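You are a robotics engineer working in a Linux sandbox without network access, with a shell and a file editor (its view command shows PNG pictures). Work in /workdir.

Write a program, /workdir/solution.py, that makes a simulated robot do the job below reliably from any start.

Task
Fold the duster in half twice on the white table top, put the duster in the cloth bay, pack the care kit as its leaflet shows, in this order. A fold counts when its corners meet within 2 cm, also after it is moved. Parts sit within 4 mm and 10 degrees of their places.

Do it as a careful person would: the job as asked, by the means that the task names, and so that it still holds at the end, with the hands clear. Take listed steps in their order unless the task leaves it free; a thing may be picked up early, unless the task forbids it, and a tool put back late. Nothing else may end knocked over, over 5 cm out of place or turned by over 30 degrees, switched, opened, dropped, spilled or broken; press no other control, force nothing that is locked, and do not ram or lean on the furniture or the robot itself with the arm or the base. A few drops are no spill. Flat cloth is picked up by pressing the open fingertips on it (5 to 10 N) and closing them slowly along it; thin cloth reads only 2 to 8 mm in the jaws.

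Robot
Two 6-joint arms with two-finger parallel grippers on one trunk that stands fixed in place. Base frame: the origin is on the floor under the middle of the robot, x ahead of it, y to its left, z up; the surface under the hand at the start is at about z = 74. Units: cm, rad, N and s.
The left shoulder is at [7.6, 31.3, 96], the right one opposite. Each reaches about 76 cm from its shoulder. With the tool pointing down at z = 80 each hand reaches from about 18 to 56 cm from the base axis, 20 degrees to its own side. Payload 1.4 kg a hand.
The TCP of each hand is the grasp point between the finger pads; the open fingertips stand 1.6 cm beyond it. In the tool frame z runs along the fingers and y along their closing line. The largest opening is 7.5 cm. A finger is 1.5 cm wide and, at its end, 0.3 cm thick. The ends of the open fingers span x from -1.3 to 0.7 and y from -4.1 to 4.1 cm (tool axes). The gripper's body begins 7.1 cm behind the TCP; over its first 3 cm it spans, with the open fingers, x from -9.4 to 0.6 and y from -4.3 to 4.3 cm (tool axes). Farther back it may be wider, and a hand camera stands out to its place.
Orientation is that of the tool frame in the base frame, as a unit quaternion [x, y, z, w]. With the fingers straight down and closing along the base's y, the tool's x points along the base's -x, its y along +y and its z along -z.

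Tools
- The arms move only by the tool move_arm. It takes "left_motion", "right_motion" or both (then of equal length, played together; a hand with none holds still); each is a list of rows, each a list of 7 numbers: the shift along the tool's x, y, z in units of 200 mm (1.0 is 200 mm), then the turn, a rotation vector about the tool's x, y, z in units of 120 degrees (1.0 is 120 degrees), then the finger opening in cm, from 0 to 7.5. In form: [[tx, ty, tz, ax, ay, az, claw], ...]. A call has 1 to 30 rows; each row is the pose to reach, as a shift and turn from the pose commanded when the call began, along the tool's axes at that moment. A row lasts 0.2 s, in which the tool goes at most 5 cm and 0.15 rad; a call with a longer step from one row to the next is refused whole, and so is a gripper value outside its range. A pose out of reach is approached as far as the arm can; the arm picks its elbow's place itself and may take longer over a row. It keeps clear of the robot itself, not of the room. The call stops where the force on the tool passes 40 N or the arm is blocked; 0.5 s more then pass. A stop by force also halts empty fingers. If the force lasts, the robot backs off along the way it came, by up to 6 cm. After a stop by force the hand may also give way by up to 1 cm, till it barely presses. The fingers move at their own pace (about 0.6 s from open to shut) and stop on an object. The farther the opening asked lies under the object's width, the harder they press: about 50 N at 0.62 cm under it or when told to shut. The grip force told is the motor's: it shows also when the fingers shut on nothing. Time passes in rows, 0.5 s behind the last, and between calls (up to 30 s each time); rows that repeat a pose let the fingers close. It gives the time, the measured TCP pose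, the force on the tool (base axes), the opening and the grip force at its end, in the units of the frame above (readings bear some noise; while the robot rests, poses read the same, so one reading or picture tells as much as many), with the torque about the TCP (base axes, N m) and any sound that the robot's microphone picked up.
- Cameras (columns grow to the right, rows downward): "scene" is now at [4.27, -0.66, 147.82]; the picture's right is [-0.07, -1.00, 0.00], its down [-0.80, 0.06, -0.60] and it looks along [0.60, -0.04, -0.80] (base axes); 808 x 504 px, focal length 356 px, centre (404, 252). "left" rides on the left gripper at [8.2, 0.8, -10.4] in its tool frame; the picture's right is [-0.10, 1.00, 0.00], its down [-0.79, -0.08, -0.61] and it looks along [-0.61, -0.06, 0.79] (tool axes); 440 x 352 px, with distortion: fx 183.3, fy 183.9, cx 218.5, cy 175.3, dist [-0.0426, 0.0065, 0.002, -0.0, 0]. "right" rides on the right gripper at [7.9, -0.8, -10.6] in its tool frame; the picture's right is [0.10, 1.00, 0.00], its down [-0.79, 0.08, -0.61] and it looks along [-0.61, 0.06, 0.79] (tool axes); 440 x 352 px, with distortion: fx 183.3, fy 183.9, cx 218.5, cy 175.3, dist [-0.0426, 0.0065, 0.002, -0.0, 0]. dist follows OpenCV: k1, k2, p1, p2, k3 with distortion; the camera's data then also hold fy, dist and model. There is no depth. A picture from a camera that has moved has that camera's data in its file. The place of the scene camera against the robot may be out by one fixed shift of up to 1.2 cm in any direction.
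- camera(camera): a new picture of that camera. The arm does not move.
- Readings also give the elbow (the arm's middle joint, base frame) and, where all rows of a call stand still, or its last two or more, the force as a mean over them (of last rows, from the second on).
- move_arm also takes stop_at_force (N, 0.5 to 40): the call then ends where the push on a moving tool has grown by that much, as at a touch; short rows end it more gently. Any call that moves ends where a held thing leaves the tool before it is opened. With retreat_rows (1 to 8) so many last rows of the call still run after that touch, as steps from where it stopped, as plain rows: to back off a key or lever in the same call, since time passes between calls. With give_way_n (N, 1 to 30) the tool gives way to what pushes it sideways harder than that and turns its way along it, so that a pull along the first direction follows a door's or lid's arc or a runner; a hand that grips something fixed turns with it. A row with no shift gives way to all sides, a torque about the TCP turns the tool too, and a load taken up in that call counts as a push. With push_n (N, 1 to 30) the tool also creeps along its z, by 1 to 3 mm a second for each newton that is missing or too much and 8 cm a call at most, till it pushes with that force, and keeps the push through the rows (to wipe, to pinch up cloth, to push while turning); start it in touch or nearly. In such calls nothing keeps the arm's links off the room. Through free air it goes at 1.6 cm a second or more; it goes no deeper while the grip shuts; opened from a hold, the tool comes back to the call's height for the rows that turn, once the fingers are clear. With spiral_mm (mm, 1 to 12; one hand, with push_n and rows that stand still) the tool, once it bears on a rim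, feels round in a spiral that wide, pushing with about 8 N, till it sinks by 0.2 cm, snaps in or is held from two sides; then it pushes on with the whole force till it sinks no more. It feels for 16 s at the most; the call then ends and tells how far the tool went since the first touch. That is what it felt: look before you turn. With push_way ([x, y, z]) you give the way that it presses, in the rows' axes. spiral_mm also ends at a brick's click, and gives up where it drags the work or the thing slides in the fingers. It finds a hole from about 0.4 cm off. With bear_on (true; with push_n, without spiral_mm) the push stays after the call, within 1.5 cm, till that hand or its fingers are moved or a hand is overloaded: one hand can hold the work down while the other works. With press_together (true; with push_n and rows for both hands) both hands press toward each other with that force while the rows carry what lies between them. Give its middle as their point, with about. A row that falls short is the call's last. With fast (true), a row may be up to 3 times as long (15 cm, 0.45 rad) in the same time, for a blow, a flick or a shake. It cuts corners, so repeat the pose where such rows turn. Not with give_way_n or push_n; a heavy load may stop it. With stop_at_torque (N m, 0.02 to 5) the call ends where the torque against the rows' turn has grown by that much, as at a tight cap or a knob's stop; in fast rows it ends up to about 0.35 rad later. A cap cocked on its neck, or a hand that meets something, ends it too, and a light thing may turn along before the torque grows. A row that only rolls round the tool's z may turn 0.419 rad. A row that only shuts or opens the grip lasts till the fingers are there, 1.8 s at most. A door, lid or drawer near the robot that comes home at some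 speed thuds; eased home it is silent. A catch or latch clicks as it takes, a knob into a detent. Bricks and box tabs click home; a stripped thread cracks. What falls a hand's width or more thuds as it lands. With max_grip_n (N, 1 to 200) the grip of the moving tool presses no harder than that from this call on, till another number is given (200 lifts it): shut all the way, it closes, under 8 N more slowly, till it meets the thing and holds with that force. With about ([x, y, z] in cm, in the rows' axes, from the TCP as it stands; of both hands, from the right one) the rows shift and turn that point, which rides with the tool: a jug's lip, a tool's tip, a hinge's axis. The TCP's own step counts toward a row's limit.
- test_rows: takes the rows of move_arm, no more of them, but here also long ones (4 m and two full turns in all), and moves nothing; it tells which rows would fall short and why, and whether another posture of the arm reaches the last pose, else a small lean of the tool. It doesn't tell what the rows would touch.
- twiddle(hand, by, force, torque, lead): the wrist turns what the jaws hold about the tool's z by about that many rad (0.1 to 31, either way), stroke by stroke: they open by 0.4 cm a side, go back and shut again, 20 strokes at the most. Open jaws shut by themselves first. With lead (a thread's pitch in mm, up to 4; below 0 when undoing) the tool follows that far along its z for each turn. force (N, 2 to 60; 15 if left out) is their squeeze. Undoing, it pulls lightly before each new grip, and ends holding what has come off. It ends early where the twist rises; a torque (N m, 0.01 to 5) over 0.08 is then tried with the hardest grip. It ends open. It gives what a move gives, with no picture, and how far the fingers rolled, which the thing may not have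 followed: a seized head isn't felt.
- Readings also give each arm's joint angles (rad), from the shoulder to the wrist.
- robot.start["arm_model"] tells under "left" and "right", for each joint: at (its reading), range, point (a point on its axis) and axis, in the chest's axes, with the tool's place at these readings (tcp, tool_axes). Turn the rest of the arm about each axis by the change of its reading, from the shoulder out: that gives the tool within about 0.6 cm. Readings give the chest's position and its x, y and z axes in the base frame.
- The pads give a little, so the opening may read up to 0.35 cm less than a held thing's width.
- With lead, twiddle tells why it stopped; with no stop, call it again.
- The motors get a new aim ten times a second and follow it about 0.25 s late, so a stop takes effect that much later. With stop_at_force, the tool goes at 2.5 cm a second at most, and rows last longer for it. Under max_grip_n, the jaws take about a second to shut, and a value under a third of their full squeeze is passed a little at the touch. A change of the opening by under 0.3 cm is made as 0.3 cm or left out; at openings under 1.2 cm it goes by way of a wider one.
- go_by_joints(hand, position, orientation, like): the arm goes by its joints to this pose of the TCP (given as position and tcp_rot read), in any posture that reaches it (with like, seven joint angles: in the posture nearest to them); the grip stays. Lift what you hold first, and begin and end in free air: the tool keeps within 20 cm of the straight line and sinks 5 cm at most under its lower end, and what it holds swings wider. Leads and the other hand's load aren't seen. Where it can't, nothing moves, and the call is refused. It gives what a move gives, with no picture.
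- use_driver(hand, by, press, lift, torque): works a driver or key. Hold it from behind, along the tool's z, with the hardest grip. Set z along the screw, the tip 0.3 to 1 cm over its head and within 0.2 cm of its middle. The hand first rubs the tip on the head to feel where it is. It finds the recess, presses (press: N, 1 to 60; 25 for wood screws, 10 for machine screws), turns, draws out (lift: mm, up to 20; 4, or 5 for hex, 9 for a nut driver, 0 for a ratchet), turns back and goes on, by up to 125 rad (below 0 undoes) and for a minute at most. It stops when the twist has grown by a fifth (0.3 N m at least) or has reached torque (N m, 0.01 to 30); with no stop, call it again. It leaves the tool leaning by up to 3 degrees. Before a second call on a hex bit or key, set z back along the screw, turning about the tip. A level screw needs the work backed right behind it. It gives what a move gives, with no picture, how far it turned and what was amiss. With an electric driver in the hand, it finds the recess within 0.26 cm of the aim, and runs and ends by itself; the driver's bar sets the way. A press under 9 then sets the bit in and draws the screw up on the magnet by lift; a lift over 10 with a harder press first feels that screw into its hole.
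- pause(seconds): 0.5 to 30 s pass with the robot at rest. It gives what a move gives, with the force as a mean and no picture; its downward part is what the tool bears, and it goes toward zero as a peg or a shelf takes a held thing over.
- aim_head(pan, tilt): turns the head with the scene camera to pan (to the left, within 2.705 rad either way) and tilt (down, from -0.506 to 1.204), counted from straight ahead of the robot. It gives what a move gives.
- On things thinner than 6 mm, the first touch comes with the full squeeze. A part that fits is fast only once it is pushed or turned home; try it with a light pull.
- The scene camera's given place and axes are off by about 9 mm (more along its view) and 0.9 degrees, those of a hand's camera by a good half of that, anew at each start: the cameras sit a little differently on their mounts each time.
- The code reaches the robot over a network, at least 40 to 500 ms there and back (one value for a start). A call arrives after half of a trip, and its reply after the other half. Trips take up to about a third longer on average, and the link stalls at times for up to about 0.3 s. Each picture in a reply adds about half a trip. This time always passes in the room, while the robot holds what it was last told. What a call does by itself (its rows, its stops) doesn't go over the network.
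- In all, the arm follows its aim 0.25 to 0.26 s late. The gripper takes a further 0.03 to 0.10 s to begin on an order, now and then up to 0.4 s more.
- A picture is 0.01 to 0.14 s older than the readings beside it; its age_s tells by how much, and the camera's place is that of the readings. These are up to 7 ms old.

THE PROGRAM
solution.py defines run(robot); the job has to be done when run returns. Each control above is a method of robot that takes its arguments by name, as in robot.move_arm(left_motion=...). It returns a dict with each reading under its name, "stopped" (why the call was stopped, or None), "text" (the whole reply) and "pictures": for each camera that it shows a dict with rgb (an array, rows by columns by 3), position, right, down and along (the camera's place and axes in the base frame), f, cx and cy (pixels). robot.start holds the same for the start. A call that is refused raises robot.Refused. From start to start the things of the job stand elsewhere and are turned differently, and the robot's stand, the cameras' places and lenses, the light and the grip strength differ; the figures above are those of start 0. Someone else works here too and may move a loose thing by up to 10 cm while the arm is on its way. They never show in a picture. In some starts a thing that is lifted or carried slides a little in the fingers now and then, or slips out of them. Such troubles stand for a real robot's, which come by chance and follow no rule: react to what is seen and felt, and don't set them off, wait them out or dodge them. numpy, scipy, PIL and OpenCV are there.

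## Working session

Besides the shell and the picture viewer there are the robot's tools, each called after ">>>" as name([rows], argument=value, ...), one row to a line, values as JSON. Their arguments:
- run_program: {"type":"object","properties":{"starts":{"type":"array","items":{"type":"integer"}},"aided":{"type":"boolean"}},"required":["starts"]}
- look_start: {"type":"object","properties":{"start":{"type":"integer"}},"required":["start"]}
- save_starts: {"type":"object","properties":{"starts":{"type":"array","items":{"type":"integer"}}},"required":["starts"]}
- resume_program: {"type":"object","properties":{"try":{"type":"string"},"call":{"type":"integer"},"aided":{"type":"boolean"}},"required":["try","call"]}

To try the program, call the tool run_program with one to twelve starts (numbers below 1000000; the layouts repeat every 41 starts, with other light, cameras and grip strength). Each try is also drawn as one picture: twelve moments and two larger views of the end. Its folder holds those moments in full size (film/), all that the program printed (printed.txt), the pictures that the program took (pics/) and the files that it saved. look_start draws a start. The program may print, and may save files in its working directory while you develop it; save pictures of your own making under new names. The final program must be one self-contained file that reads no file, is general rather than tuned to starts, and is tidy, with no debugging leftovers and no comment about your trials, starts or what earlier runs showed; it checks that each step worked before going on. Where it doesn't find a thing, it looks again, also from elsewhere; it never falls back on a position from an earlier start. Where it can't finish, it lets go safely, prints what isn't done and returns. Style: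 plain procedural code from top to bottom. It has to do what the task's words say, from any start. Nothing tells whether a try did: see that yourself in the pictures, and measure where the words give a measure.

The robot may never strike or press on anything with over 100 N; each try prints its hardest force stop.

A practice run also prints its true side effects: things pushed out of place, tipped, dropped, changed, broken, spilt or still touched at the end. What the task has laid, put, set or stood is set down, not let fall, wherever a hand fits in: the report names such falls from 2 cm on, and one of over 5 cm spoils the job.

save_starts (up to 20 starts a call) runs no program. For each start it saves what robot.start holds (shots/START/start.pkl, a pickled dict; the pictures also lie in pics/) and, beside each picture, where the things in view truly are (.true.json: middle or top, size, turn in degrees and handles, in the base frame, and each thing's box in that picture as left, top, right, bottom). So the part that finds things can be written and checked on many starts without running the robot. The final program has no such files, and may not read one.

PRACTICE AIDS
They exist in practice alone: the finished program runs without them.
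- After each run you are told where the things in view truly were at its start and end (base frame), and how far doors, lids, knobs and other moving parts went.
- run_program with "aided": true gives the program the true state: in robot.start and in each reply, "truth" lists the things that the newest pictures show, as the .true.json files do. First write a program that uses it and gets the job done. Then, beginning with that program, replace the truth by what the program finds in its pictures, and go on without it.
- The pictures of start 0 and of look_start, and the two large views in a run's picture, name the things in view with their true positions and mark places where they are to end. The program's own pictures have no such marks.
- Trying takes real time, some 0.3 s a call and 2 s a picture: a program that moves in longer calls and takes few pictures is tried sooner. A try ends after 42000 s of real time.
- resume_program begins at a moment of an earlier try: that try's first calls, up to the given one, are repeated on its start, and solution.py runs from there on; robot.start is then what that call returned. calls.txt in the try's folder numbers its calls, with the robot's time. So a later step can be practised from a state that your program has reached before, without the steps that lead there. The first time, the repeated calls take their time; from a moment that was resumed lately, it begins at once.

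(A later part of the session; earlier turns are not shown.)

```bash
cd /workdir; cat dev/e_cloth.py
```

```text
# ---------------------------------------------------------------- seeing the duster

CLOTH = 28.5
CLOTH_Z = TABLE_Z + 0.15
SPACING = 0.25


def cloth_mask(view):
    """Which pixels show the orange duster."""
    view = leaving_out(view, [placed(PARTS[name]["edges"][0], pose) for name, pose in S["parts"].items()])
    red, yellow, _ = np.moveaxis(cv2.GaussianBlur(view["tones"], (0, 0), 0.6), -1, 0)
    core = cv2.morphologyEx(np.uint8((red > 0.27) & (red < 0.72) & (yellow > 0.52)), cv2.MORPH_OPEN, np.ones((2, 2)))
    return cv2.dilate(core, np.ones((5, 5))) * (red + yellow > 0.55) * view["free"]


def cloth_outline(view, middle, reach, z=CLOTH_Z):
    """The duster's outline on the level z within reach of middle, anticlockwise in even steps; or None."""
    steps = np.arange(-reach, reach, 0.125)
    places = np.stack(np.broadcast_arrays(middle[0] + steps, middle[1] + steps[:, None], z), -1)
    on_table = (np.abs(places[..., :2] - S["table"]) < TABLE_HALF + 2).all(-1)
    covered = sample(np.float32(cloth_mask(view)), project(view, places), 0) * on_table
    contours = cv2.findContours(np.uint8(cv2.GaussianBlur(covered, (0, 0), 1.0) > 0.45), cv2.RETR_EXTERNAL,
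                                cv2.CHAIN_APPROX_NONE)[0]
    largest = max(contours, key=cv2.contourArea, default=None)
    if largest is None or cv2.contourArea(largest) < 12 * 64:
        return None
    points = places[largest[:, 0, 1], largest[:, 0, 0], :2]
    points = points if cv2.contourArea(largest, oriented=True) > 0 else points[::-1]
    points = sum(np.roll(points, shift, 0) for shift in (-1, 0, 1)) / 3
    way = np.append(0, np.cumsum(np.linalg.norm(np.diff(points, axis=0), axis=1)))
    return np.stack([np.interp(np.arange(0, way[-1], SPACING), way, column) for column in points.T], 1)


def area_of(outline):
    return cv2.contourArea(np.float32(outline))


def see_cloth(tag=""):
    """The duster's outline from the head; if it does not show there, from the hands that are free."""
    view = look("scene")
    outline = cloth_outline(view, S["zone"] + [14, 0], 45)
    top(tag, view, outline)  # DEV
    for hand in SIDE:
        if outline is None and not any(map(has_cloth, SIDE)):
            views = overviews(at(S["zone"] + [8, 20 * SIDE[hand]], TABLE_Z), hand)
            outlines = [cloth_outline(view, S["zone"] + [14, 0], 45) for view in views]
            outline = max((one for one in outlines if one is not None), key=area_of, default=None)
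    if outline is None:
        raise Failed("the duster is not to be found")
    return outline


def corner_at(outline, index):
    """The corner at this point of the outline: its tip, the way into the cloth, and a flaw below 1 if it is square."""
    lines, rough = [], 0.0
    for way in (1, -1):
        leg = outline[(index + way * np.arange(3, 19)) % len(outline)]
        _, sizes, axes = np.linalg.svd(leg - leg.mean(0), full_matrices=False)
        lines.append((leg.mean(0), axes[0] * np.sign(axes[0] @ (leg[-1] - leg[0]))))
        rough = max(rough, sizes[1] / 4)
    (a, along_a), (b, along_b) = lines
    angle = wrap(angle_of(along_b) - angle_of(along_a))
    tip, inward = outline[index], heading(angle_of(along_a) + angle % (2 * math.pi) / 2)
    if not 0.6 < angle < 2.5:
        return {"tip": tip, "inward": inward, "flaw": 9.0}
    crossing = a + along_a * np.linalg.solve(np.column_stack([along_a, -along_b]), b - a)[0]
    flaw = norm([(angle - math.pi / 2) / 0.5, rough / 0.25, max(0.0, norm(crossing - tip) - 0.2) / 0.9])
    return {"tip": (tip + crossing) / 2 if flaw < 1 else tip, "inward": inward, "flaw": flaw}


def corners_of(outline):
    """The corners at all points where the outline sticks out."""
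    ahead, behind = np.roll(outline, -8, 0) - outline, outline - np.roll(outline, 8, 0)
    bend = np.arctan2(behind[:, 0] * ahead[:, 1] - behind[:, 1] * ahead[:, 0], (ahead * behind).sum(1))
    sharpest = np.max([np.roll(bend, shift) for shift in range(-7, 8)], 0)
    return [dict(corner_at(outline, i), index=i) for i in np.nonzero((bend == sharpest) & (bend > 0.6))[0]]


def hems_of(outline):
    """The straight stretches that begin at a square corner: their points anticlockwise, and which ends are square."""
    square, hems = [corner for corner in corners_of(outline) if corner["flaw"] < 1.3], []
    for corner in square:
        for way in (1, -1):
            leg, count = outline[(corner["index"] + way * np.arange(122)) % len(outline)], 0
            for k in range(40, len(leg), 2):
                chord = unit(leg[k] - leg[3])
                if np.abs((leg[3:k] - leg[3]) @ left_of(chord)).max() > 0.6 + 0.06 * k * SPACING or \
                        unit(leg[k] - leg[k - 8]) @ chord < 0.75:
                    break
                count = k
            if count:
                far = next((one for one in square if one is not corner and norm(one["tip"] - leg[count]) < 2.5), None)
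                hems.append({"points": leg[:count + 1][::way], "ends": (corner, far)[::way]})
    return hems


def corner_in(view, corner, reach, z=CLOTH_Z):
    """Fits a right angle to the duster in a close picture, within reach of this corner. Gives it, or None."""
    steps = np.arange(-reach - 6, reach + 6, 0.1)
    pixels = project(view, np.stack(np.broadcast_arrays(corner["tip"][0] + steps, corner["tip"][1] + steps[:, None], z), -1))
    free = sample(view["free"], pixels, 0)
    inside = cv2.GaussianBlur((2 * sample(np.float32(cloth_mask(view)), pixels, 0) - 1) * free, (0, 0), 2.0)
    shifts, best = grid((-reach, -reach), (reach, reach), 0.1), (0.55, None)
    lengths, depths = grid((0.8, -0.75), (4.4, 0.75), 0.3).T
    for turn in np.arange(-0.36, 0.37, 0.06):
        a, b = (heading(angle_of(corner["inward"]) + turn + side * math.pi / 4) for side in (1, -1))
        probes = np.vstack([np.outer(lengths, a) + np.outer(depths, b), np.outer(lengths, b) + np.outer(depths, a)])
        scores = (sample(inside, (shifts[:, None] + probes - steps[0]) / 0.1) * np.tile(np.sign(depths), 2)).mean(1)
        scores -= 0.02 * np.linalg.norm(shifts, axis=1) + 0.05 * abs(turn)
        if scores.max() > best[0]:
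            best = (scores.max(), dict(corner, tip=corner["tip"] + shifts[scores.argmax()], inward=unit(a + b)))
    found = best[1] or corner  # DEV
    keep(view, view["name"] + "_corner", [at(found["tip"] + 3 * k * heading(angle_of(found["inward"]) + s * math.pi / 4), z) for k in (0, 1) for s in (1, -1)])  # DEV
    print("corner", view["name"], "%.2f" % best[0], corner["tip"], found["tip"] - corner["tip"], "%.2f" % wrap(angle_of(found["inward"]) - angle_of(corner["inward"])), near_corner(found["tip"]))  # DEV
    return best[1]


def rectangle_of(outline):
    """The rectangle round an outline: its middle, the side's direction nearest to the left, the sizes along and across."""
    middle, sizes, angle = cv2.minAreaRect(np.float32(outline))
    along = heading(wrap(math.radians(angle) - math.pi / 2, math.pi / 2) + math.pi / 2)
    swapped = int(abs(along @ heading(math.radians(angle))) < 0.5)
    return np.array(middle), along, sizes[swapped], sizes[1 - swapped]


# ---------------------------------------------------------------- holding the duster

# A scoop has one fingertip on the table this far outside an edge and the other on the cloth this far inside.
OUTSIDE, DEPTH = 1.2, 4.0
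# The hands face each other over the edge that they hold, this far in from its corners.
FROM_CORNER, FACING_PITCH = 2.1, 0.2
FROM_EDGE, GATHER = 1.8, 4.4


class LostHold(Exception):
    """The duster is not in the fingers as it should be."""


def has_cloth(hand):
    return S["grip"][hand] == 0 and gap(hand) > 0.07


def tip_of(hand):
    return placed(TIP, S["pose"][hand])


def holding(hand, spot, height, R, towards=None):
    """The pose with the fingertips at this height over spot, leaning outwards as far as the reach needs."""
    tip = at(spot, TABLE_Z + height)
    axis = at(left_of(heading(bearing(hand, spot)) if towards is None else towards), 0)
    for lean in np.arange(0, 1.2, 0.04):
        leant = rot(-lean * axis) @ R
        if margin(hand, tip - leant @ TIP, leant) > 0.1:
            break
    return tip - leant @ TIP, leant


def pinching(hand, spot, yaws, pitch):
    """The first pose with both fingertips on spot, closing across one of yaws and clear of everything; or None."""
    things = obstacles(("duster",))
    for yaw in yaws:
        for lean in sorted(np.arange(-0.5, 0.75, 0.1), key=lambda lean: abs(lean - pitch - 0.01)):
            R = tool(yaw, lean)
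            pose = (at(spot, TABLE_Z + 0.7 * abs(math.sin(lean))) - R @ TIP, R)
            if min(margin(hand, *raised(pose, up)) for up in (0, 5)) > 0.08 and \
                    clearance(placed(hand_points(5.5), raised(pose, 0.3)), things) > 0.6 and has_room(hand, pose):
                return pose
    return None


def fit_together(poses):
    """Whether both hands can take these poses, and the ones a little higher, without meeting each other."""
    clouds = [placed(hand_points(5.5), poses[hand]) for hand in SIDE]
    nearer = 0.5 * unit(poses["right"][0] - poses["left"][0])
    ways = {hand: [(poses[hand][0] + nearer * side * inward + UP * up, poses[hand][1])
                   for inward, up in ((-20, 6), (1, 4), (1, 0.5))] for hand, side in SIDE.items()}
    return cKDTree(clouds[0]).query(clouds[1])[0].min() > 2.5 and accepted(ways)


def press(frames, force):
    """Runs the rows with the fingertips pressed on what lies under them."""
    down = np.mean([R.T @ -UP for _, R, _ in frames[0].values()], 0)
    return play(frames, push_n=force, push_way=[float(v) for v in unit(down)])


def bear_evenly(poses, opening, force):
    """Presses the open fingertips down at these poses and rolls the hands till both tips bear alike. A pressed arm
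    gives outwards and along its fingers, so it is drawn back by as much."""
    shifts = {hand: 0.018 * (BASE[hand] - p)[:2] - 1.3 * R[:2, 2] for hand, (p, R) in poses.items()}
    turns = {hand: at(0.025 * left_of(heading(bearing(hand, p))), 0) for hand, (p, R) in poses.items()}
    for rows in (7, 3, 3, 3, 3, 3):
        press([{hand: (S["aim"][hand][0] + at(shifts[hand] * share, -0.04 * (k + 1)),
                       rot(turns[hand] * share) @ S["aim"][hand][1], opening) for hand in poses}
               for k, share in enumerate(np.linspace(0, 1, rows) if rows > 3 else np.ones(rows))], force)
        bearing_well = []
        for hand, pose in poses.items():
            axis = unit(np.cross(pose[1][:, 1], UP))
            twist, load = axis @ S["last"][hand + "_wrist_torque"], S["last"][hand + "_ft_force"][2]
            lever = np.clip(100 * twist / max(load, 3.0) / (opening / 2), -1, 1)
            shifts[hand], turns[hand] = 0.5 * (placed(TIP, pose) - tip_of(hand))[:2], 0.024 * lever * axis
            bearing_well.append(abs(lever) < 0.45 and load > 0.7 * force)
            print("   bear", hand, "%.2f" % lever, load, -2 * shifts[hand])  # DEV
        if all(bearing_well):
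            return


def pinch(poses, opening, inward=None, force=6):
    """Pinches up the cloth under these poses and lifts it a little. Where a hand has an inward direction, its finger
    on that side keeps its place."""
    play(rows_through([{hand: (*raised(pose, up), opening) for hand, pose in poses.items()} for up in (3.0, 1.2, 0.8)], 3.0))
    behind = {hand: np.clip(S["aim"][hand][0] - S["pose"][hand][0], -0.8, 0.8) for hand in poses}
    play([{hand: (p + behind[hand] * [1, 1, 0.5] + UP * 0.5, R, opening) for hand, (p, R) in poses.items()}] * 2)
    bear_evenly(poses, opening, force)
    down = {hand: tip_of(hand) - placed(TIP, pose) for hand, pose in poses.items()}  # DEV
    for _ in range(3):
        opening = min(opening, max(map(gap, poses)))
        openings = [opening] + list(np.arange(opening - 0.4, 0.5, -0.4)) + [0] * 2
        frames = [{} for _ in openings]
        for hand in poses:
            p, R = S["aim"][hand]
            along = (inward or {}).get(hand, np.zeros(2))
            for k, now in enumerate(openings):
                frames[k][hand] = (p + at(along * (opening - now) / 2, -0.04 * (k + 1)), R, float(now))
        if press(frames, force):
            break
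    S["grip"].update({hand: 0 for hand in poses})
    got = {hand: tip_of(hand) - placed(TIP, pose) for hand, pose in poses.items()}  # DEV
    play(rows_through([{hand: (*raised(S["aim"][hand], 4.0), 0) for hand in poses}] * 2, 2.0))
    resync(*poses)
    for hand in poses: print("   pinch", hand, placed(TIP, poses[hand])[:2], "down", down[hand], "got", got[hand], "gap", gap(hand), near_corner(tip_of(hand)[:2]))  # DEV


def hover(hand, pose, opening):
    """Takes the open hand to just over this pose."""
    S["grip"][hand] = opening
    if pose is None or not go_over(hand, raised(pose, 5.0)):
        raise LostHold


def carry_cloth(ways, step=3.0):
    """Takes the hands that hold the duster along their ways."""
    whole = travel(ways, step)
    if not whole and all(map(has_cloth, ways)):
        travel({hand: way[-1:] for hand, way in ways.items()}, step)
    if not all(map(has_cloth, ways)):
        raise LostHold


def abreast(stations, span):
    """The ways of both hands, facing each other, through stations (x from the zone's near end, height)."""
    pitch = max(FACING_PITCH, 1.05 - 0.045 * span)
    return {hand: [holding(hand, S["zone"] + [x, side * span / 2], height, tool(-side * math.pi / 2, pitch), heading(0))
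                   for x, height in stations] for hand, side in SIDE.items()}


def let_go(*hands):
    """Opens the fingers close over the table and lifts them off the cloth."""
    play([{hand: (*raised(S["aim"][hand], 0.05 * k), opening) for hand in hands}
          for k, opening in enumerate([0.6, 1.2, 1.8, 2.4, 3.0, 3.0], 1)])
    travel({hand: [raised(S["aim"][hand], 7.0)] for hand in hands}, step=2.5)


def withdraw():
    """Takes both hands up and apart, then out of the head's view."""
    travel({hand: [(S["aim"][hand][0] + [max(0.0, 28 - S["aim"][hand][0][0]), 8 * side, 7], S["aim"][hand][1])]
            for hand, side in SIDE.items() if abs(S["aim"][hand][0][1]) < 40} or {"left": [S["aim"]["left"]]})
    park("left", "right")


def lay_aside():
    """After a mishap: lays down in the zone what a hand still holds, and takes the hands away."""
    resync(*SIDE)
    holders = [hand for hand in SIDE if has_cloth(hand)]
    if len(holders) == 2:
        travel(abreast([(2, 20), (20, 2)], max(13.0, norm(tip_of("left") - tip_of("right")) - 1)))
    for hand in SIDE:
        if hand not in holders:
            S["grip"][hand] = 3.0
            if S["aim"][hand][0][2] < 97 or abs(S["aim"][hand][0][1]) < 40:
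                straight(hand, S["aim"][hand][0] + [0, 6 * SIDE[hand], 6])
            park(hand)
    if len(holders) == 1 and tip_of(holders[0])[2] > TABLE_Z + 8:
        travel({holders[0]: trailing_way(holders[0])})
    if holders:
        let_go(*holders)
    withdraw()


# ---------------------------------------------------------------- spreading the duster
< truncated lines 292-324 >
...if norm(a["tip"] - b["tip"]) > 17):
        ends = []
        for corner, other in (pair, pair[::-1]):
            along = unit(other["tip"] - corner["tip"])
            inward = unit(corner["inward"] + 0.3 * along)
            ends.append((corner["tip"] + 2.7 * inward, [angle_of(inward + weight * along) for weight in (0.5, 2, 9)]))
        merit = min(norm(pair[0]["tip"] - pair[1]["tip"]), 30) - sum(
            4 * min(corner["flaw"], 1.5) + 0.3 * (corner["tip"] - middle)[0] for corner in pair)
        holds.append((merit, dict(zip(SIDE, ends))))
    return holds


def take_at(hand, pose):
    """Pinches up the duster at this pose, if the hand's camera still shows it there."""
    spot = placed(TIP, pose)[:2]
    for opening in (5.2, 6.0, 7.0):
        hover(hand, pose, opening) if opening < 6 else straight(hand, *raised(pose, 5.0))
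        view = look(hand)
        pixels = project(view, np.column_stack([grid(spot - 3.5, spot + 3.5, 0.5), np.full(225, CLOTH_Z + 0.5)]))
        if sample(np.float32(cloth_mask(view)), pixels, 0).sum() < 0.15 * sample(view["free"], pixels, 0).sum():
            break
        pinch({hand: pose}, opening)
        if has_cloth(hand):
            return
        S["grip"][hand] = opening
    raise LostHold


def lift_between(x, length, span):
    """Lifts the duster by both hands till it hangs free at this distance from the zone's near end."""
    here = (tip_of("left") + tip_of("right"))[0] / 2 - S["zone"][0]
    carry_cloth(abreast([(0.7 * here + 0.3 * x, 14), (0.1 * here + 0.9 * x, length + 3), (x, length + 3)], span))


def lay_out():
    """Lifts the duster by both hands, draws it taut between them and lays it down going away from the robot."""
    span, length = max(norm(tip_of("left") - tip_of("right")) - 1, 13.0), CLOTH - 1
    lift_between(-2, length, span)
    while span - norm(tip_of("left") - tip_of("right")) < 1.2 and span < 40:
        span += 2.5
        carry_cloth(abreast([(-2, length + 3)], span))
    span = norm(tip_of("left") - tip_of("right"))
    print("taut at", round(span, 1), gap("left"), gap("right"), [near_corner(tip_of(h)[:2]) for h in SIDE], tr())  # DEV
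    carry_cloth(abreast([(x - 2, height) for x, height in laying(length - 6 * (span > 31), 2.0)], span))
    spare = see_cloth("laid")[:, 0].min() - S["zone"][0] - 2
    if spare > 5 and tip_of("left")[0] > 50:
        length = max(length - 6 * (span > 31) - spare, 12.0)
        lift_between(-2, length, span)
        carry_cloth(abreast([(x - 2, height) for x, height in laying(length, 2.0)], span))
    let_go("left", "right")


def spread_more(outline, chance):
    """Takes the duster at two places and lays it out between them; chance varies the choice. Where no two places
    are in reach, one hand draws it across the zone."""
    holds = [(merit + chance * S["dice"].normal(), hold) for merit, hold in hem_holds(outline) + end_holds(outline)]
    for merit, hold in sorted(holds, key=lambda entry: -entry[0]):
        between = hold["left"][0] - hold["right"][0]
        if norm(between) > 12.5 and unit(between)[1] > 0.5:
            pitch = max(FACING_PITCH, 1.05 - 0.045 * norm(between))
            poses = {hand: pinching(hand, *hold[hand], pitch) for hand in SIDE}
            if all(poses.values()) and fit_together(poses):
                top("hold", pts=[hold[hand][0] for hand in SIDE], outline=outline); print("HOLD %.1f" % merit, len(hold["left"][1]))  # DEV
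                for hand in SIDE:
                    take_at(hand, poses[hand])
                return lay_out()
    middle = outline.mean(0)
    for end in sorted(corners_of(outline), key=lambda end: chance * S["dice"].normal() - norm(end["tip"] - middle)):
        inward = unit(end["inward"] + unit(middle - end["tip"]))
        for hand in sorted(SIDE, key=lambda hand: norm(end["tip"] - BASE[hand][:2]) + 15 * SIDE[hand] * inward[1]):
            pose = pinching(hand, end["tip"] + 2.7 * inward, angle_of(inward) + np.array([0, 0.5, -0.5, math.pi, 1, -1]), 0.1)
            if pose is not None:
                top("trail", pts=[placed(TIP, pose)[:2]], outline=outline)  # DEV
                take_at(hand, pose)
                carry_cloth({hand: trailing_way(hand)}, 3.5)
                return let_go(hand)
    raise Failed("the duster lies out of reach")


# ---------------------------------------------------------------- folding

def near_edge(outline):
    """The square corners, by hand, at both ends of a whole edge that faces the robot; or None."""
    for hem in hems_of(outline):
        if all(hem["ends"]) and max(corner["flaw"] for corner in hem["ends"]) < 1.1:
            between = hem["ends"][0]["tip"] - hem["ends"][1]["tip"]
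            if CLOTH - 3.5 < norm(between) < CLOTH + 1.5 and unit(between)[1] > 0.65:
                return dict(zip(SIDE, hem["ends"]))
    return None


def scooping(hand, corner, pitch):
    """The pose for scooping up the edge that faces the robot next to this corner, and the way into the cloth."""
    along, inward = (heading(angle_of(corner["inward"]) + turn * SIDE[hand]) for turn in (-math.pi / 4, math.pi / 4))
    spot = corner["tip"] + along * FROM_CORNER + inward * (DEPTH - OUTSIDE) / 2
    return pinching(hand, spot, [angle_of(along)], pitch), inward


def scoop_edge(corners, pitch, z=CLOTH_Z, force=6):
    """Both hands scoop up the edge between these corners; their cameras aim them."""
    for hand, corner in corners.items():
        hover(hand, scooping(hand, corner, pitch)[0], DEPTH + OUTSIDE)
    hands = list(SIDE)
    for _ in range(3):
        seen = {hand: corner_in(look(hand), corners[hand], 2.5, z) for hand in hands}
        plans = {hand: corner and scooping(hand, corner, pitch) for hand, corner in seen.items()}
        if not all(plan and plan[0] for plan in plans.values()):
            break
        pinch({hand: pose for hand, (pose, _) in plans.items()}, DEPTH + OUTSIDE,
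              {hand: inward for hand, (_, inward) in plans.items()}, force)
        hands = [hand for hand in SIDE if not has_cloth(hand)]
        if not hands:
            return
        play(rows_through([{hand: (*raised(plans[hand][0], 5.0), DEPTH + OUTSIDE) for hand in hands}] * 3))
    raise LostHold


def side_hems(outline, corners):
    """By hand the direction of the side edge that begins at its corner, if both are straight to beyond the middle."""
    sides = {}
    for hand, side in SIDE.items():
        leg = outline[(corners[hand]["index"] - int(side) * np.arange(4, 72)) % len(outline)]
        sides[hand] = unit(leg[-20:].mean(0) - leg[:20].mean(0))
        if np.abs((leg - leg.mean(0)) @ left_of(sides[hand])).max() > 0.6:
            return None
    across = corners["left"]["tip"] - corners["right"]["tip"]
    square = all(abs(along @ unit(across)) < 0.09 for along in sides.values())
    return sides if square and norm(across) > CLOTH - 1.3 else None


def middle_pinch(hand, tip, along, far_hand):
    """The pose for pinching up the middle line at the side edge that runs along from this corner's tip."""
    inward = -SIDE[hand] * left_of(along)
    spot = tip + along * CLOTH / 2 + inward * FROM_EDGE
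    return pinching(hand, spot, [angle_of(-inward if hand == far_hand else inward)], 0.2 if hand == far_hand else 0.0)


def unroll(way, low):
    """Lets go of a crease that was laid down going this way: the leading fingers open, the others stroke it flat."""
    start = {hand: raised(S["aim"][hand], TABLE_Z + low - tip_of(hand)[2]) for hand in way}
    steps = [(0, 0)] * 2 + [(opening / 2, opening) for opening in (0.7, 1.4, 2.1, 2.8, 2.8)]
    steps += [(1.4 + ahead, 2.8) for ahead in np.arange(0.7, 3.6, 0.7)]
    play([{hand: (p + at(way[hand] * ahead, 0), R, opening) for hand, (p, R) in start.items()} for ahead, opening in steps])
    travel({hand: [raised(S["aim"][hand], 6.0)] for hand in way}, 2.5)


def slip_off(way):
    """Lets go of a crease that was laid down going this way: the upper fingers open, then the lower ones slide out."""
    start = dict(S["aim"])
    upper = {hand: R[:, 1] * np.sign(R[:2, 1] @ -way) for hand, (_, R) in start.items()}
    steps = [(opening, 0, 0) for opening in (0.7, 1.4, 2.0, 2.0)] + [(2.0, ahead, 0.0) for ahead in np.arange(0.7, 5.0, 0.7)]
    play([{hand: (p + upper[hand] * opening / 2 + at(way * ahead, up), R, opening) for hand, (p, R) in start.items()}
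          for opening, ahead, up in steps])
    travel({hand: [raised(S["aim"][hand], 6.0)] for hand in SIDE}, 2.5)


def double_over(poses, crease, way, drag, tilt=0.6):
    """Lifts the duster that the hands hold at these poses along its middle line, draws it taut and turns it in the
    air. Then lays it down going this way, dragging it by drag, till the middle line lies at crease."""
    ends = [placed(TIP, poses[hand])[:2] for hand in SIDE]
    middle, across, span = (ends[0] + ends[1]) / 2, ends[0] - ends[1], norm(ends[0] - ends[1])
    turn = min((wrap(angle_of(side * left_of(way)) - angle_of(across)) for side in (1, -1)), key=abs)
    length = CLOTH / 2 - 2
    hang = crease - way * (length + drag)

    def ways(stations):
        return {hand: [holding(hand, spot + side * span / 2 * heading(angle_of(across) + share * turn), height,
                               rot(at(left_of(way) * lean, 0)) @ rot([0, 0, share * turn]) @ poses[hand][1])
                       for spot, height, share, lean in stations] for hand, side in SIDE.items()}

    carry_cloth(ways([(middle, 5, 0, 0), (middle, length + 3, 0, 0)]), 2.0)
    for _ in range(6):
        print("   span %.2f %.2f" % (span, norm(tip_of("left") - tip_of("right"))), [S["last"][h + "_ft_force"] for h in SIDE])  # DEV
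        if span - norm(tip_of("left") - tip_of("right")) > 0.7:
            break
        span += 0.7
        carry_cloth(ways([(middle, length + 3, 0, 0)]))
    for hand in SIDE: watch(hand, "hang")  # DEV
    carry_cloth(ways([(middle + share * (hang - middle), length + 3, share, 0) for share in np.linspace(0.1, 1, 10)]
                     + [(hang, length + 2.5, 1, 0)] * 4), 2.0)
    stations = ((1.5, length - 0.5, 0), (0.6 * drag, length - 2, 0), (length + drag - 3.5, 2.2, tilt), (length + drag, 1.2, tilt))
    carry_cloth(ways([(hang + way * gone, height, 1, lean) for gone, height, lean in stations]), 1.5)
    for hand in SIDE: watch(hand, "down")  # DEV
    slip_off(way)
    for hand in SIDE: watch(hand, "free")  # DEV


def first_fold(corners, sides):
    """Folds the flat duster into a strip that points ahead, with the crease on the right. Tells whether the hands
    could reach it."""
    for far_hand in sorted(SIDE, key=lambda hand: -SIDE[hand] * (corners["left"]["tip"] + corners["right"]["tip"])[1]):
        poses = {hand: middle_pinch(hand, corners[hand]["tip"], sides[hand], far_hand) for hand in SIDE}
        if all(poses.values()) and fit_together(poses):
            break
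    else:
        return False
    for hand in SIDE:
        hover(hand, poses[hand], GATHER)
    hands = list(SIDE)
    for _ in range(2):
        seen = {hand: corner_in(look(hand), corners[hand], 1.5) for hand in hands}
        aims = {hand: corner and middle_pinch(hand, corner["tip"], sides[hand], far_hand) for hand, corner in seen.items()}
        if not all(aims.values()):
            raise LostHold
        pinch(aims, GATHER)
        poses.update(aims)
        hands = [hand for hand in SIDE if not has_cloth(hand)]
        if not hands:
            break
        play(rows_through([{hand: (*raised(poses[hand], 5.0), GATHER) for hand in hands}] * 3))
    else:
        raise LostHold
    crease = [S["zone"][0] + CLOTH / 2 + 3 * (far_hand == "left"), -2 if far_hand == "left" else max(-11, S["table"][1] - 9)]
    double_over(poses, np.array(crease), heading(0.44 * SIDE[far_hand] - math.pi / 2), 4)
    return True


def second_fold(outline, tilt=0.65, held=3.8, low=1.2):
    """Folds the strip into a square: scoops up its near end, draws it into reach and lays that end on the far one."""
    middle, along, width, length = rectangle_of(outline)
    ahead = -left_of(along)
    near = {hand: {"tip": middle + (side * width * along - length * ahead) / 2, "inward": unit(ahead - side * along)}
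            for hand, side in SIDE.items()}
    scoop_edge(near, 0.62, CLOTH_Z + 0.2)
    for hand in SIDE: watch(hand, "got")  # DEV
    grips = {hand: S["aim"][hand][1] for hand in SIDE}
    span = width - 2 * FROM_CORNER - 0.2

    def ways(end, stations):
        return {hand: [holding(hand, end + side * span / 2 * along - (held + rest) * ahead, height,
                               rot(at(along * lean, 0)) @ tool(angle_of(-side * along), 0.62), ahead)
                       for rest, height, lean in stations] for hand, side in SIDE.items()}

    end = middle + ahead * (max(42.0, S["zone"][0] + 10) - middle[0]) / ahead[0]
    start = (end - held * ahead - (tip_of("left") + tip_of("right"))[:2] / 2) @ ahead
    carry_cloth(ways(end, [(start + 1, 4, 0), (12.5, 9, 0), (12, 11, 0), (9, 9.2, 0), (6, 6.3, 0.3 * tilt)]), 1.5)
    far = {hand: corner_in(look(hand), {"tip": end + side * width / 2 * along, "inward": unit(-ahead - side * along)}, 3.5,
                           CLOTH_Z + 0.2) for hand, side in SIDE.items()}
    print("far", far, tr())  # DEV
    along = unit(along + unit(far["left"]["tip"] - far["right"]["tip"]))
    ahead, end = -left_of(along), (far["left"]["tip"] + far["right"]["tip"]) / 2
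    carry_cloth(ways(end, [(2.5, 3.2, tilt), (0.8, 1.8, tilt), (0, low, tilt), (0, low, tilt)]), 1.2)
    for hand in SIDE: watch(hand, "down"); print(S["pose"][hand][1][:, 2])  # DEV
    slip_off(ahead)
    for hand in SIDE: watch(hand, "free")  # DEV


# ---------------------------------------------------------------- the cloth's place

def choose_zone():
    """The middle of the near end of the patch of table on which the duster is spread."""
    x, y = S["table"]
    S["zone"] = np.array([max(25.0, x - 31), max(y + 1.5, -7.0)])


def in_zone(spots, extra=0.0):
    x, y = (spots - S["zone"]).T
    return (x < 40 + extra) & (y < 25 + extra)


def note_duster(outline):
    (x, y), sizes, angle = cv2.minAreaRect(np.float32(outline))
    S["duster"] = ((np.array([x, y, TABLE_Z]), rot([0, 0, math.radians(angle)])), np.append(sizes, 4.4) / 2, False)


def clear_zone():
    """Stands the parts that are in the duster's way farther to the left."""
    for _ in range(16):
        check_parts()
        extra = {name: 5.0 if name == "bottle" else PARTS[name]["size"][0] / 2 - 1 for name in S["parts"]}
        names = [name for name, pose in S["parts"].items() if in_zone(pose[0][:2], extra[name])]
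        names.sort(key=lambda name: (name != "bottle", norm(S["parts"][name][0][:2] - BASE["left"][:2])))
        if not any(shift_part("left", name, S["zone"] + [8, 40], lambda spots: ~in_zone(spots, extra[name] + 1.5))
                   for name in names):
            print("zone left with", names)  # DEV
            break
        park("left")
```

```bash
cd /workdir; sed -n 288,328p dev/e_cloth.py; cat dev/dbg2.py dev/dbg3.py; cat dev/i0.py
```

```text
    withdraw()


# ---------------------------------------------------------------- spreading the duster

def trailing_way(hand):
    """A way that lifts the duster off the table and draws it across the zone, so that its farthest corner trails."""
    side, here = SIDE[hand], tip_of(hand)[:2]
    first, last = S["zone"] + [7, -16 * side], S["zone"] + [14, 18 * side]
    way = [(here, 8), (0.6 * here + 0.4 * (S["zone"] + [12, 0]), 28), (first + [2, 6 * side], 39), (first, 39),
           (0.9 * first + 0.1 * last, 34), (0.1 * first + 0.9 * last, 4), (last, 2)]
    return [holding(hand, spot, height, tool(-0.7 * side, 0.3)) for spot, height in way]


def laying(length, end):
    """Stations (way gone, height) that lay out cloth hanging by this length, down to the height end."""
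    return [(0, length + 2), (1.5, length - 1.5), (5, length - 2.5), (length + 4 - end, end + 0.5), (length + 6 - end, end)]


def hem_holds(outline):
    """Ways to take a straight stretch near both its ends, as (merit, {hand: (spot, yaws)})."""
    holds = []
    for hem in hems_of(outline):
        ends = []
        for way, corner in zip((1, -1), hem["ends"]):
            leg, k = hem["points"][::way], round((FROM_CORNER if corner else 3.0) / SPACING)
            along = unit(leg[k + 14] - leg[k - 4])
            ends.append((leg[k] + left_of(along) * way * 2.8, angle_of(along) + np.array([0, 0.3, -0.3, 0.6, -0.6])))
        merit = 12 + sum(4 - 1.5 * corner["flaw"] for corner in hem["ends"] if corner)
        holds.append((merit + norm(ends[0][0] - ends[1][0]), dict(zip(SIDE, ends))))
    return holds


def end_holds(outline):
    """Ways to take two points that stick out, the farther apart, the squarer and the nearer the better."""
    corners, middle, holds = corners_of(outline), outline.mean(0), []
    for pair in ((a, b) for a in corners for b in corners if norm(a["tip"] - b["tip"]) > 17):
        ends = []
        for corner, other in (pair, pair[::-1]):
            along = unit(other["tip"] - corner["tip"])
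            inward = unit(corner["inward"] + 0.3 * along)


import pickle, builtins
_LOGF=open('log.txt','w')
def print(*a):
    builtins.print('%6.1f'%S.get('last',{}).get('time',0),*a,file=_LOGF); _LOGF.flush()
np.set_printoptions(suppress=True,precision=2,linewidth=200)
d=math.radians
_N=[0]
TN={'pot':'touch up pot','tin':'green beeswax tin','bottle':'worktop oil bottle','cork':'cork block',**{c:c+' filler stick' for c in ("black", "brown", "yellow", "white")}}
def tr():
    t=S.get('truth',{}).get('duster')
    return t and (t['own_corners'],t['lies_open'],t['top_z'])
def keep(cam,tag,pts=(),shapes=(),k=1):
    _N[0]+=1
    im=cv2.resize(cam['rgb'][:,:,::-1],None,fx=k,fy=k,interpolation=cv2.INTER_CUBIC).copy()
    for p in pts:
        u=(project(cam,p)+.5)*k-.5; cv2.drawMarker(im,(int(round(u[0])),int(round(u[1]))),(255,0,0),cv2.MARKER_CROSS,9,1)
    for sh,pose in shapes:
        _,px,_,ok=edges_seen(sh,cam,pose[0][None],pose[1])
        for u in (px[ok]+.5)*k-.5: cv2.circle(im,(int(round(u[0])),int(round(u[1]))),0,(255,255,0),-1)
    cv2.imwrite(f's{_N[0]:03d}_{tag}.png',im if cam['name']=='scene' else im[::-1,::-1])
def snap(name='scene',tag=''):
    c=picture(name); keep(c,name+tag); print('snap',_N[0],name,tag,tr()); return c
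def st(h,tag=''):
    l=S['last']; print(tag,h,'p',S['pose'][h][0],'aim',S['aim'][h][0],'F',l[h+'_ft_force'],'T',l[h+'_wrist_torque'],'gap',l[h+'_finger_gap'],l[h+'_gripper_force'],l['stopped'])
def top(tag='',cam=None,pts=(),k=7,c=None):
    cam=cam or picture('scene'); _N[0]+=1
    c=c if c is not None else S['zone']['middle']
    x1,y1=c[0]+25,c[1]+25
    X,Y=np.meshgrid(x1-np.arange(50*k)/k,y1-np.arange(50*k)/k,indexing='ij')
    im=sample(cam['rgb'],project(cam,np.stack([X,Y,0*X+74.2],-1)))[:,:,::-1].copy()
    t=S['truth'].get('duster')
    if t:
        for i,q in enumerate(t['own_corners']): cv2.putText(im,str(i),(int((y1-q[1])*k)-4,int((x1-q[0])*k)+4),0,0.5,(255,0,0),1)
    for q in pts: cv2.drawMarker(im,(int((y1-q[1])*k),int((x1-q[0])*k)),(0,160,0),cv2.MARKER_CROSS,9,1)
    cv2.imwrite(f's{_N[0]:03d}_{tag}.png',im)
    print('top',_N[0],tag,tr())
    return cam
def dist():
    if not tr(): return
    C=np.array(tr()[0]); print('   dist',[round(norm(C[i]-C[j]),1) for i,j in((0,1),(1,2),(2,3),(3,0),(0,2),(1,3))])
def dump(tag):
    pickle.dump({k:v for k,v in S.items() if k not in('robot','last')},open(f'state_{tag}.pkl','wb'))

def top(tag='',cam=None,outline=None,k=6,c=None,pts=()):
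    cam=cam or picture('scene'); _N[0]+=1
    c=c if c is not None else S['zone']+[14,0]
    x1,y1=c[0]+24,c[1]+25
    X,Y=np.meshgrid(x1-np.arange(48*k)/k,y1-np.arange(50*k)/k,indexing='ij')
    im=sample(cam['rgb'],project(cam,np.stack([X,Y,0*X+74.2],-1)))[:,:,::-1].copy()
    px=lambda q:(int((y1-q[1])*k),int((x1-q[0])*k))
    t=S['truth'].get('duster'); off=gauge()
    if t:
        for i,q in enumerate(t['own_corners']):
            u=px(np.array(q[:2])+off); cv2.putText(im,str(i),(u[0]-4,u[1]+4),0,0.45,(255,0,0),1)
    if outline is not None:
        for q in corners_of(outline):
            if q['flaw']<1.5: cv2.line(im,px(q['tip']-q['inward']*2.5),px(q['tip']-q['inward']*1),(0,160,0) if q['flaw']<1 else (0,0,255),2)
    for q in pts: cv2.drawMarker(im,px(q),(0,160,0),cv2.MARKER_CROSS,9,1)
    cv2.imwrite(f's{_N[0]:03d}_T{tag}.png',im)
    print('top',_N[0],tag,tr(),'area',outline is not None and round(area_of(outline)), dists())
    return cam
def gauge():
    t=S['truth'].get('care kit caddy')
    if t and 'gauge' not in S: S['gauge']=S['caddy'][0][:2]-t['centre'][:2]
    return S.get('gauge',np.zeros(2))
def dists():
    if not tr(): return
    C=np.array(tr()[0]); return [round(norm(C[i]-C[j]),1) for i,j in((0,1),(1,2),(2,3),(3,0),(0,2),(1,3))]
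def near_corner(p):
    if not tr(): return
    E=np.array(tr()[0])[:,:2]+gauge()-p; i=int(np.linalg.norm(E,axis=1).argmin()); return i,E[i].round(1)
def resume(robot,run,tag):
    begin(robot); keepers={k:S[k] for k in('robot','last')}
    S.update(pickle.load(open(f'/workdir/runs/{run}/state_{tag}.pkl','rb'))); S.update(keepers); note(robot.start)
def mark(tag):
    note(S['robot'].pause(seconds=0.5)); dump(tag); print('MARK',tag)
def watch(hand, tag):
    keep(look(hand), hand + '_' + tag.replace(' ', '')); print(tag, tr(), dists(), gap(hand), 'tip', tip_of(hand))
def pairs(ahead):
    if not tr(): return
    C=np.array(tr()[0]); A=np.array([[*ahead,0],[*left_of(ahead),0],[0,0,1]]); m=C.mean(0); m[2]=74
    return 'in frame', ((C-m)@A.T).round(1).tolist()
def variant():
    import os
    for k in range(1000):
        try: os.mkdir(f'/tmp/variant/{k}'); return k
        except FileExistsError: pass

def release_rows(steps, out):
    """steps: (outwards, up, opening)"""
    start = {hand: S["aim"][hand] for hand in SIDE}
    play([{hand: (p + at(out * x, up), R, w) for hand, (p, R) in start.items()} for x, up, w in steps])


def release_test(variant):
    span, length = CLOTH - 2 * FROM_CORNER, CLOTH - DEPTH + 1
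    lift_between(-2, length, span)
    low = (0.8, 0.8, 0.6, 3.0, 0.8, 1.6)[variant]
    stations = [(x - 4, h) for x, h in laying(length, 3.0)]
    carry_cloth(abreast(stations + [(stations[-1][0] + 2, low)] * 2, span))
    out = heading(0)
    for hand in SIDE: keep(look(hand), hand + '_low')
    tips = {h: tip_of(h) for h in SIDE}
    print('LOW', variant, tips, [round(math.asin(S['aim'][h][1][0, 2]), 2) for h in SIDE], tr())
    ramp = [0.7, 1.4, 2.1, 2.8]
    if variant in (0, 3):
        release_rows([(0, 0, 3.6)] * 4, out); rest = 0
    elif variant in (1, 5):
        release_rows([(-w / 2, 0, w) for w in ramp + [2.8] * 2], out); rest = 7.0
    elif variant == 2:
        release_rows([(w / 2, 0, w) for w in ramp + [2.8] * 2], out); rest = 4.5
    else:
        release_rows([(0, 0, 3.6)] * 4, out); rest = 6.0
    for hand in SIDE: keep(look(hand), hand + '_open')
    print('OPEN', tr())
    w = S['grip']['left']
    if rest: release_rows([(x, 0, w) for x in np.arange(0.8, rest + 0.5, 0.8)], out)
    travel({hand: [raised(S["aim"][hand], 6.0)] for hand in SIDE}, 2.5)
    for hand in SIDE: keep(look(hand), hand + '_free')
    C = np.array(tr()[0]); C[:, :2] += gauge()
    far = {h: C[np.linalg.norm(C[:, :2] - tips[h][:2] - [3, 2.4 * SIDE[h]], axis=1).argmin()] for h in SIDE}
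    print('RELEASE', variant, 'corner-tip', [(far[h] - at(tips[h], 74)).round(1) for h in SIDE], dists(), tr()[1:])


def run(robot):
    begin(robot)
    survey_things(calibrate())
    choose_zone(); park('left', 'right'); print('zone', S['zone'], S['table'])
    S['dice'] = np.random.default_rng(0)
    try:
        note_duster(see_cloth('start'))
        clear_zone()
        t0, variant, steps = S['last']['time'], int(S['table'][0] * 2 + S['table'][1] * 2) % 6, 0
        while S['last']['time'] < t0 + 420:
            try:
                withdraw()
                outline = see_cloth('loop')
                note_duster(outline)
                edge = area_of(outline) > 450 and near_edge(outline)
                if edge and all(scooping(hand, corner, FACING_PITCH)[0] for hand, corner in edge.items()):
                    print('EDGE after', steps, [near_corner(c['tip']) for c in edge.values()])
                    if steps: mark('edge%d' % _N[0])
                    scoop_edge(edge, FACING_PITCH); steps = 0
                    variant = (variant + 1) % 6
                    release_test(variant)
                else:
                    steps += 1
                    spread_more(outline, 0.7 * (steps - 1))
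            except LostHold:
                print('LOST', gap('left'), gap('right')); lay_aside(); steps += 1
    except Failed as e:
        print('FAILED', e)
```

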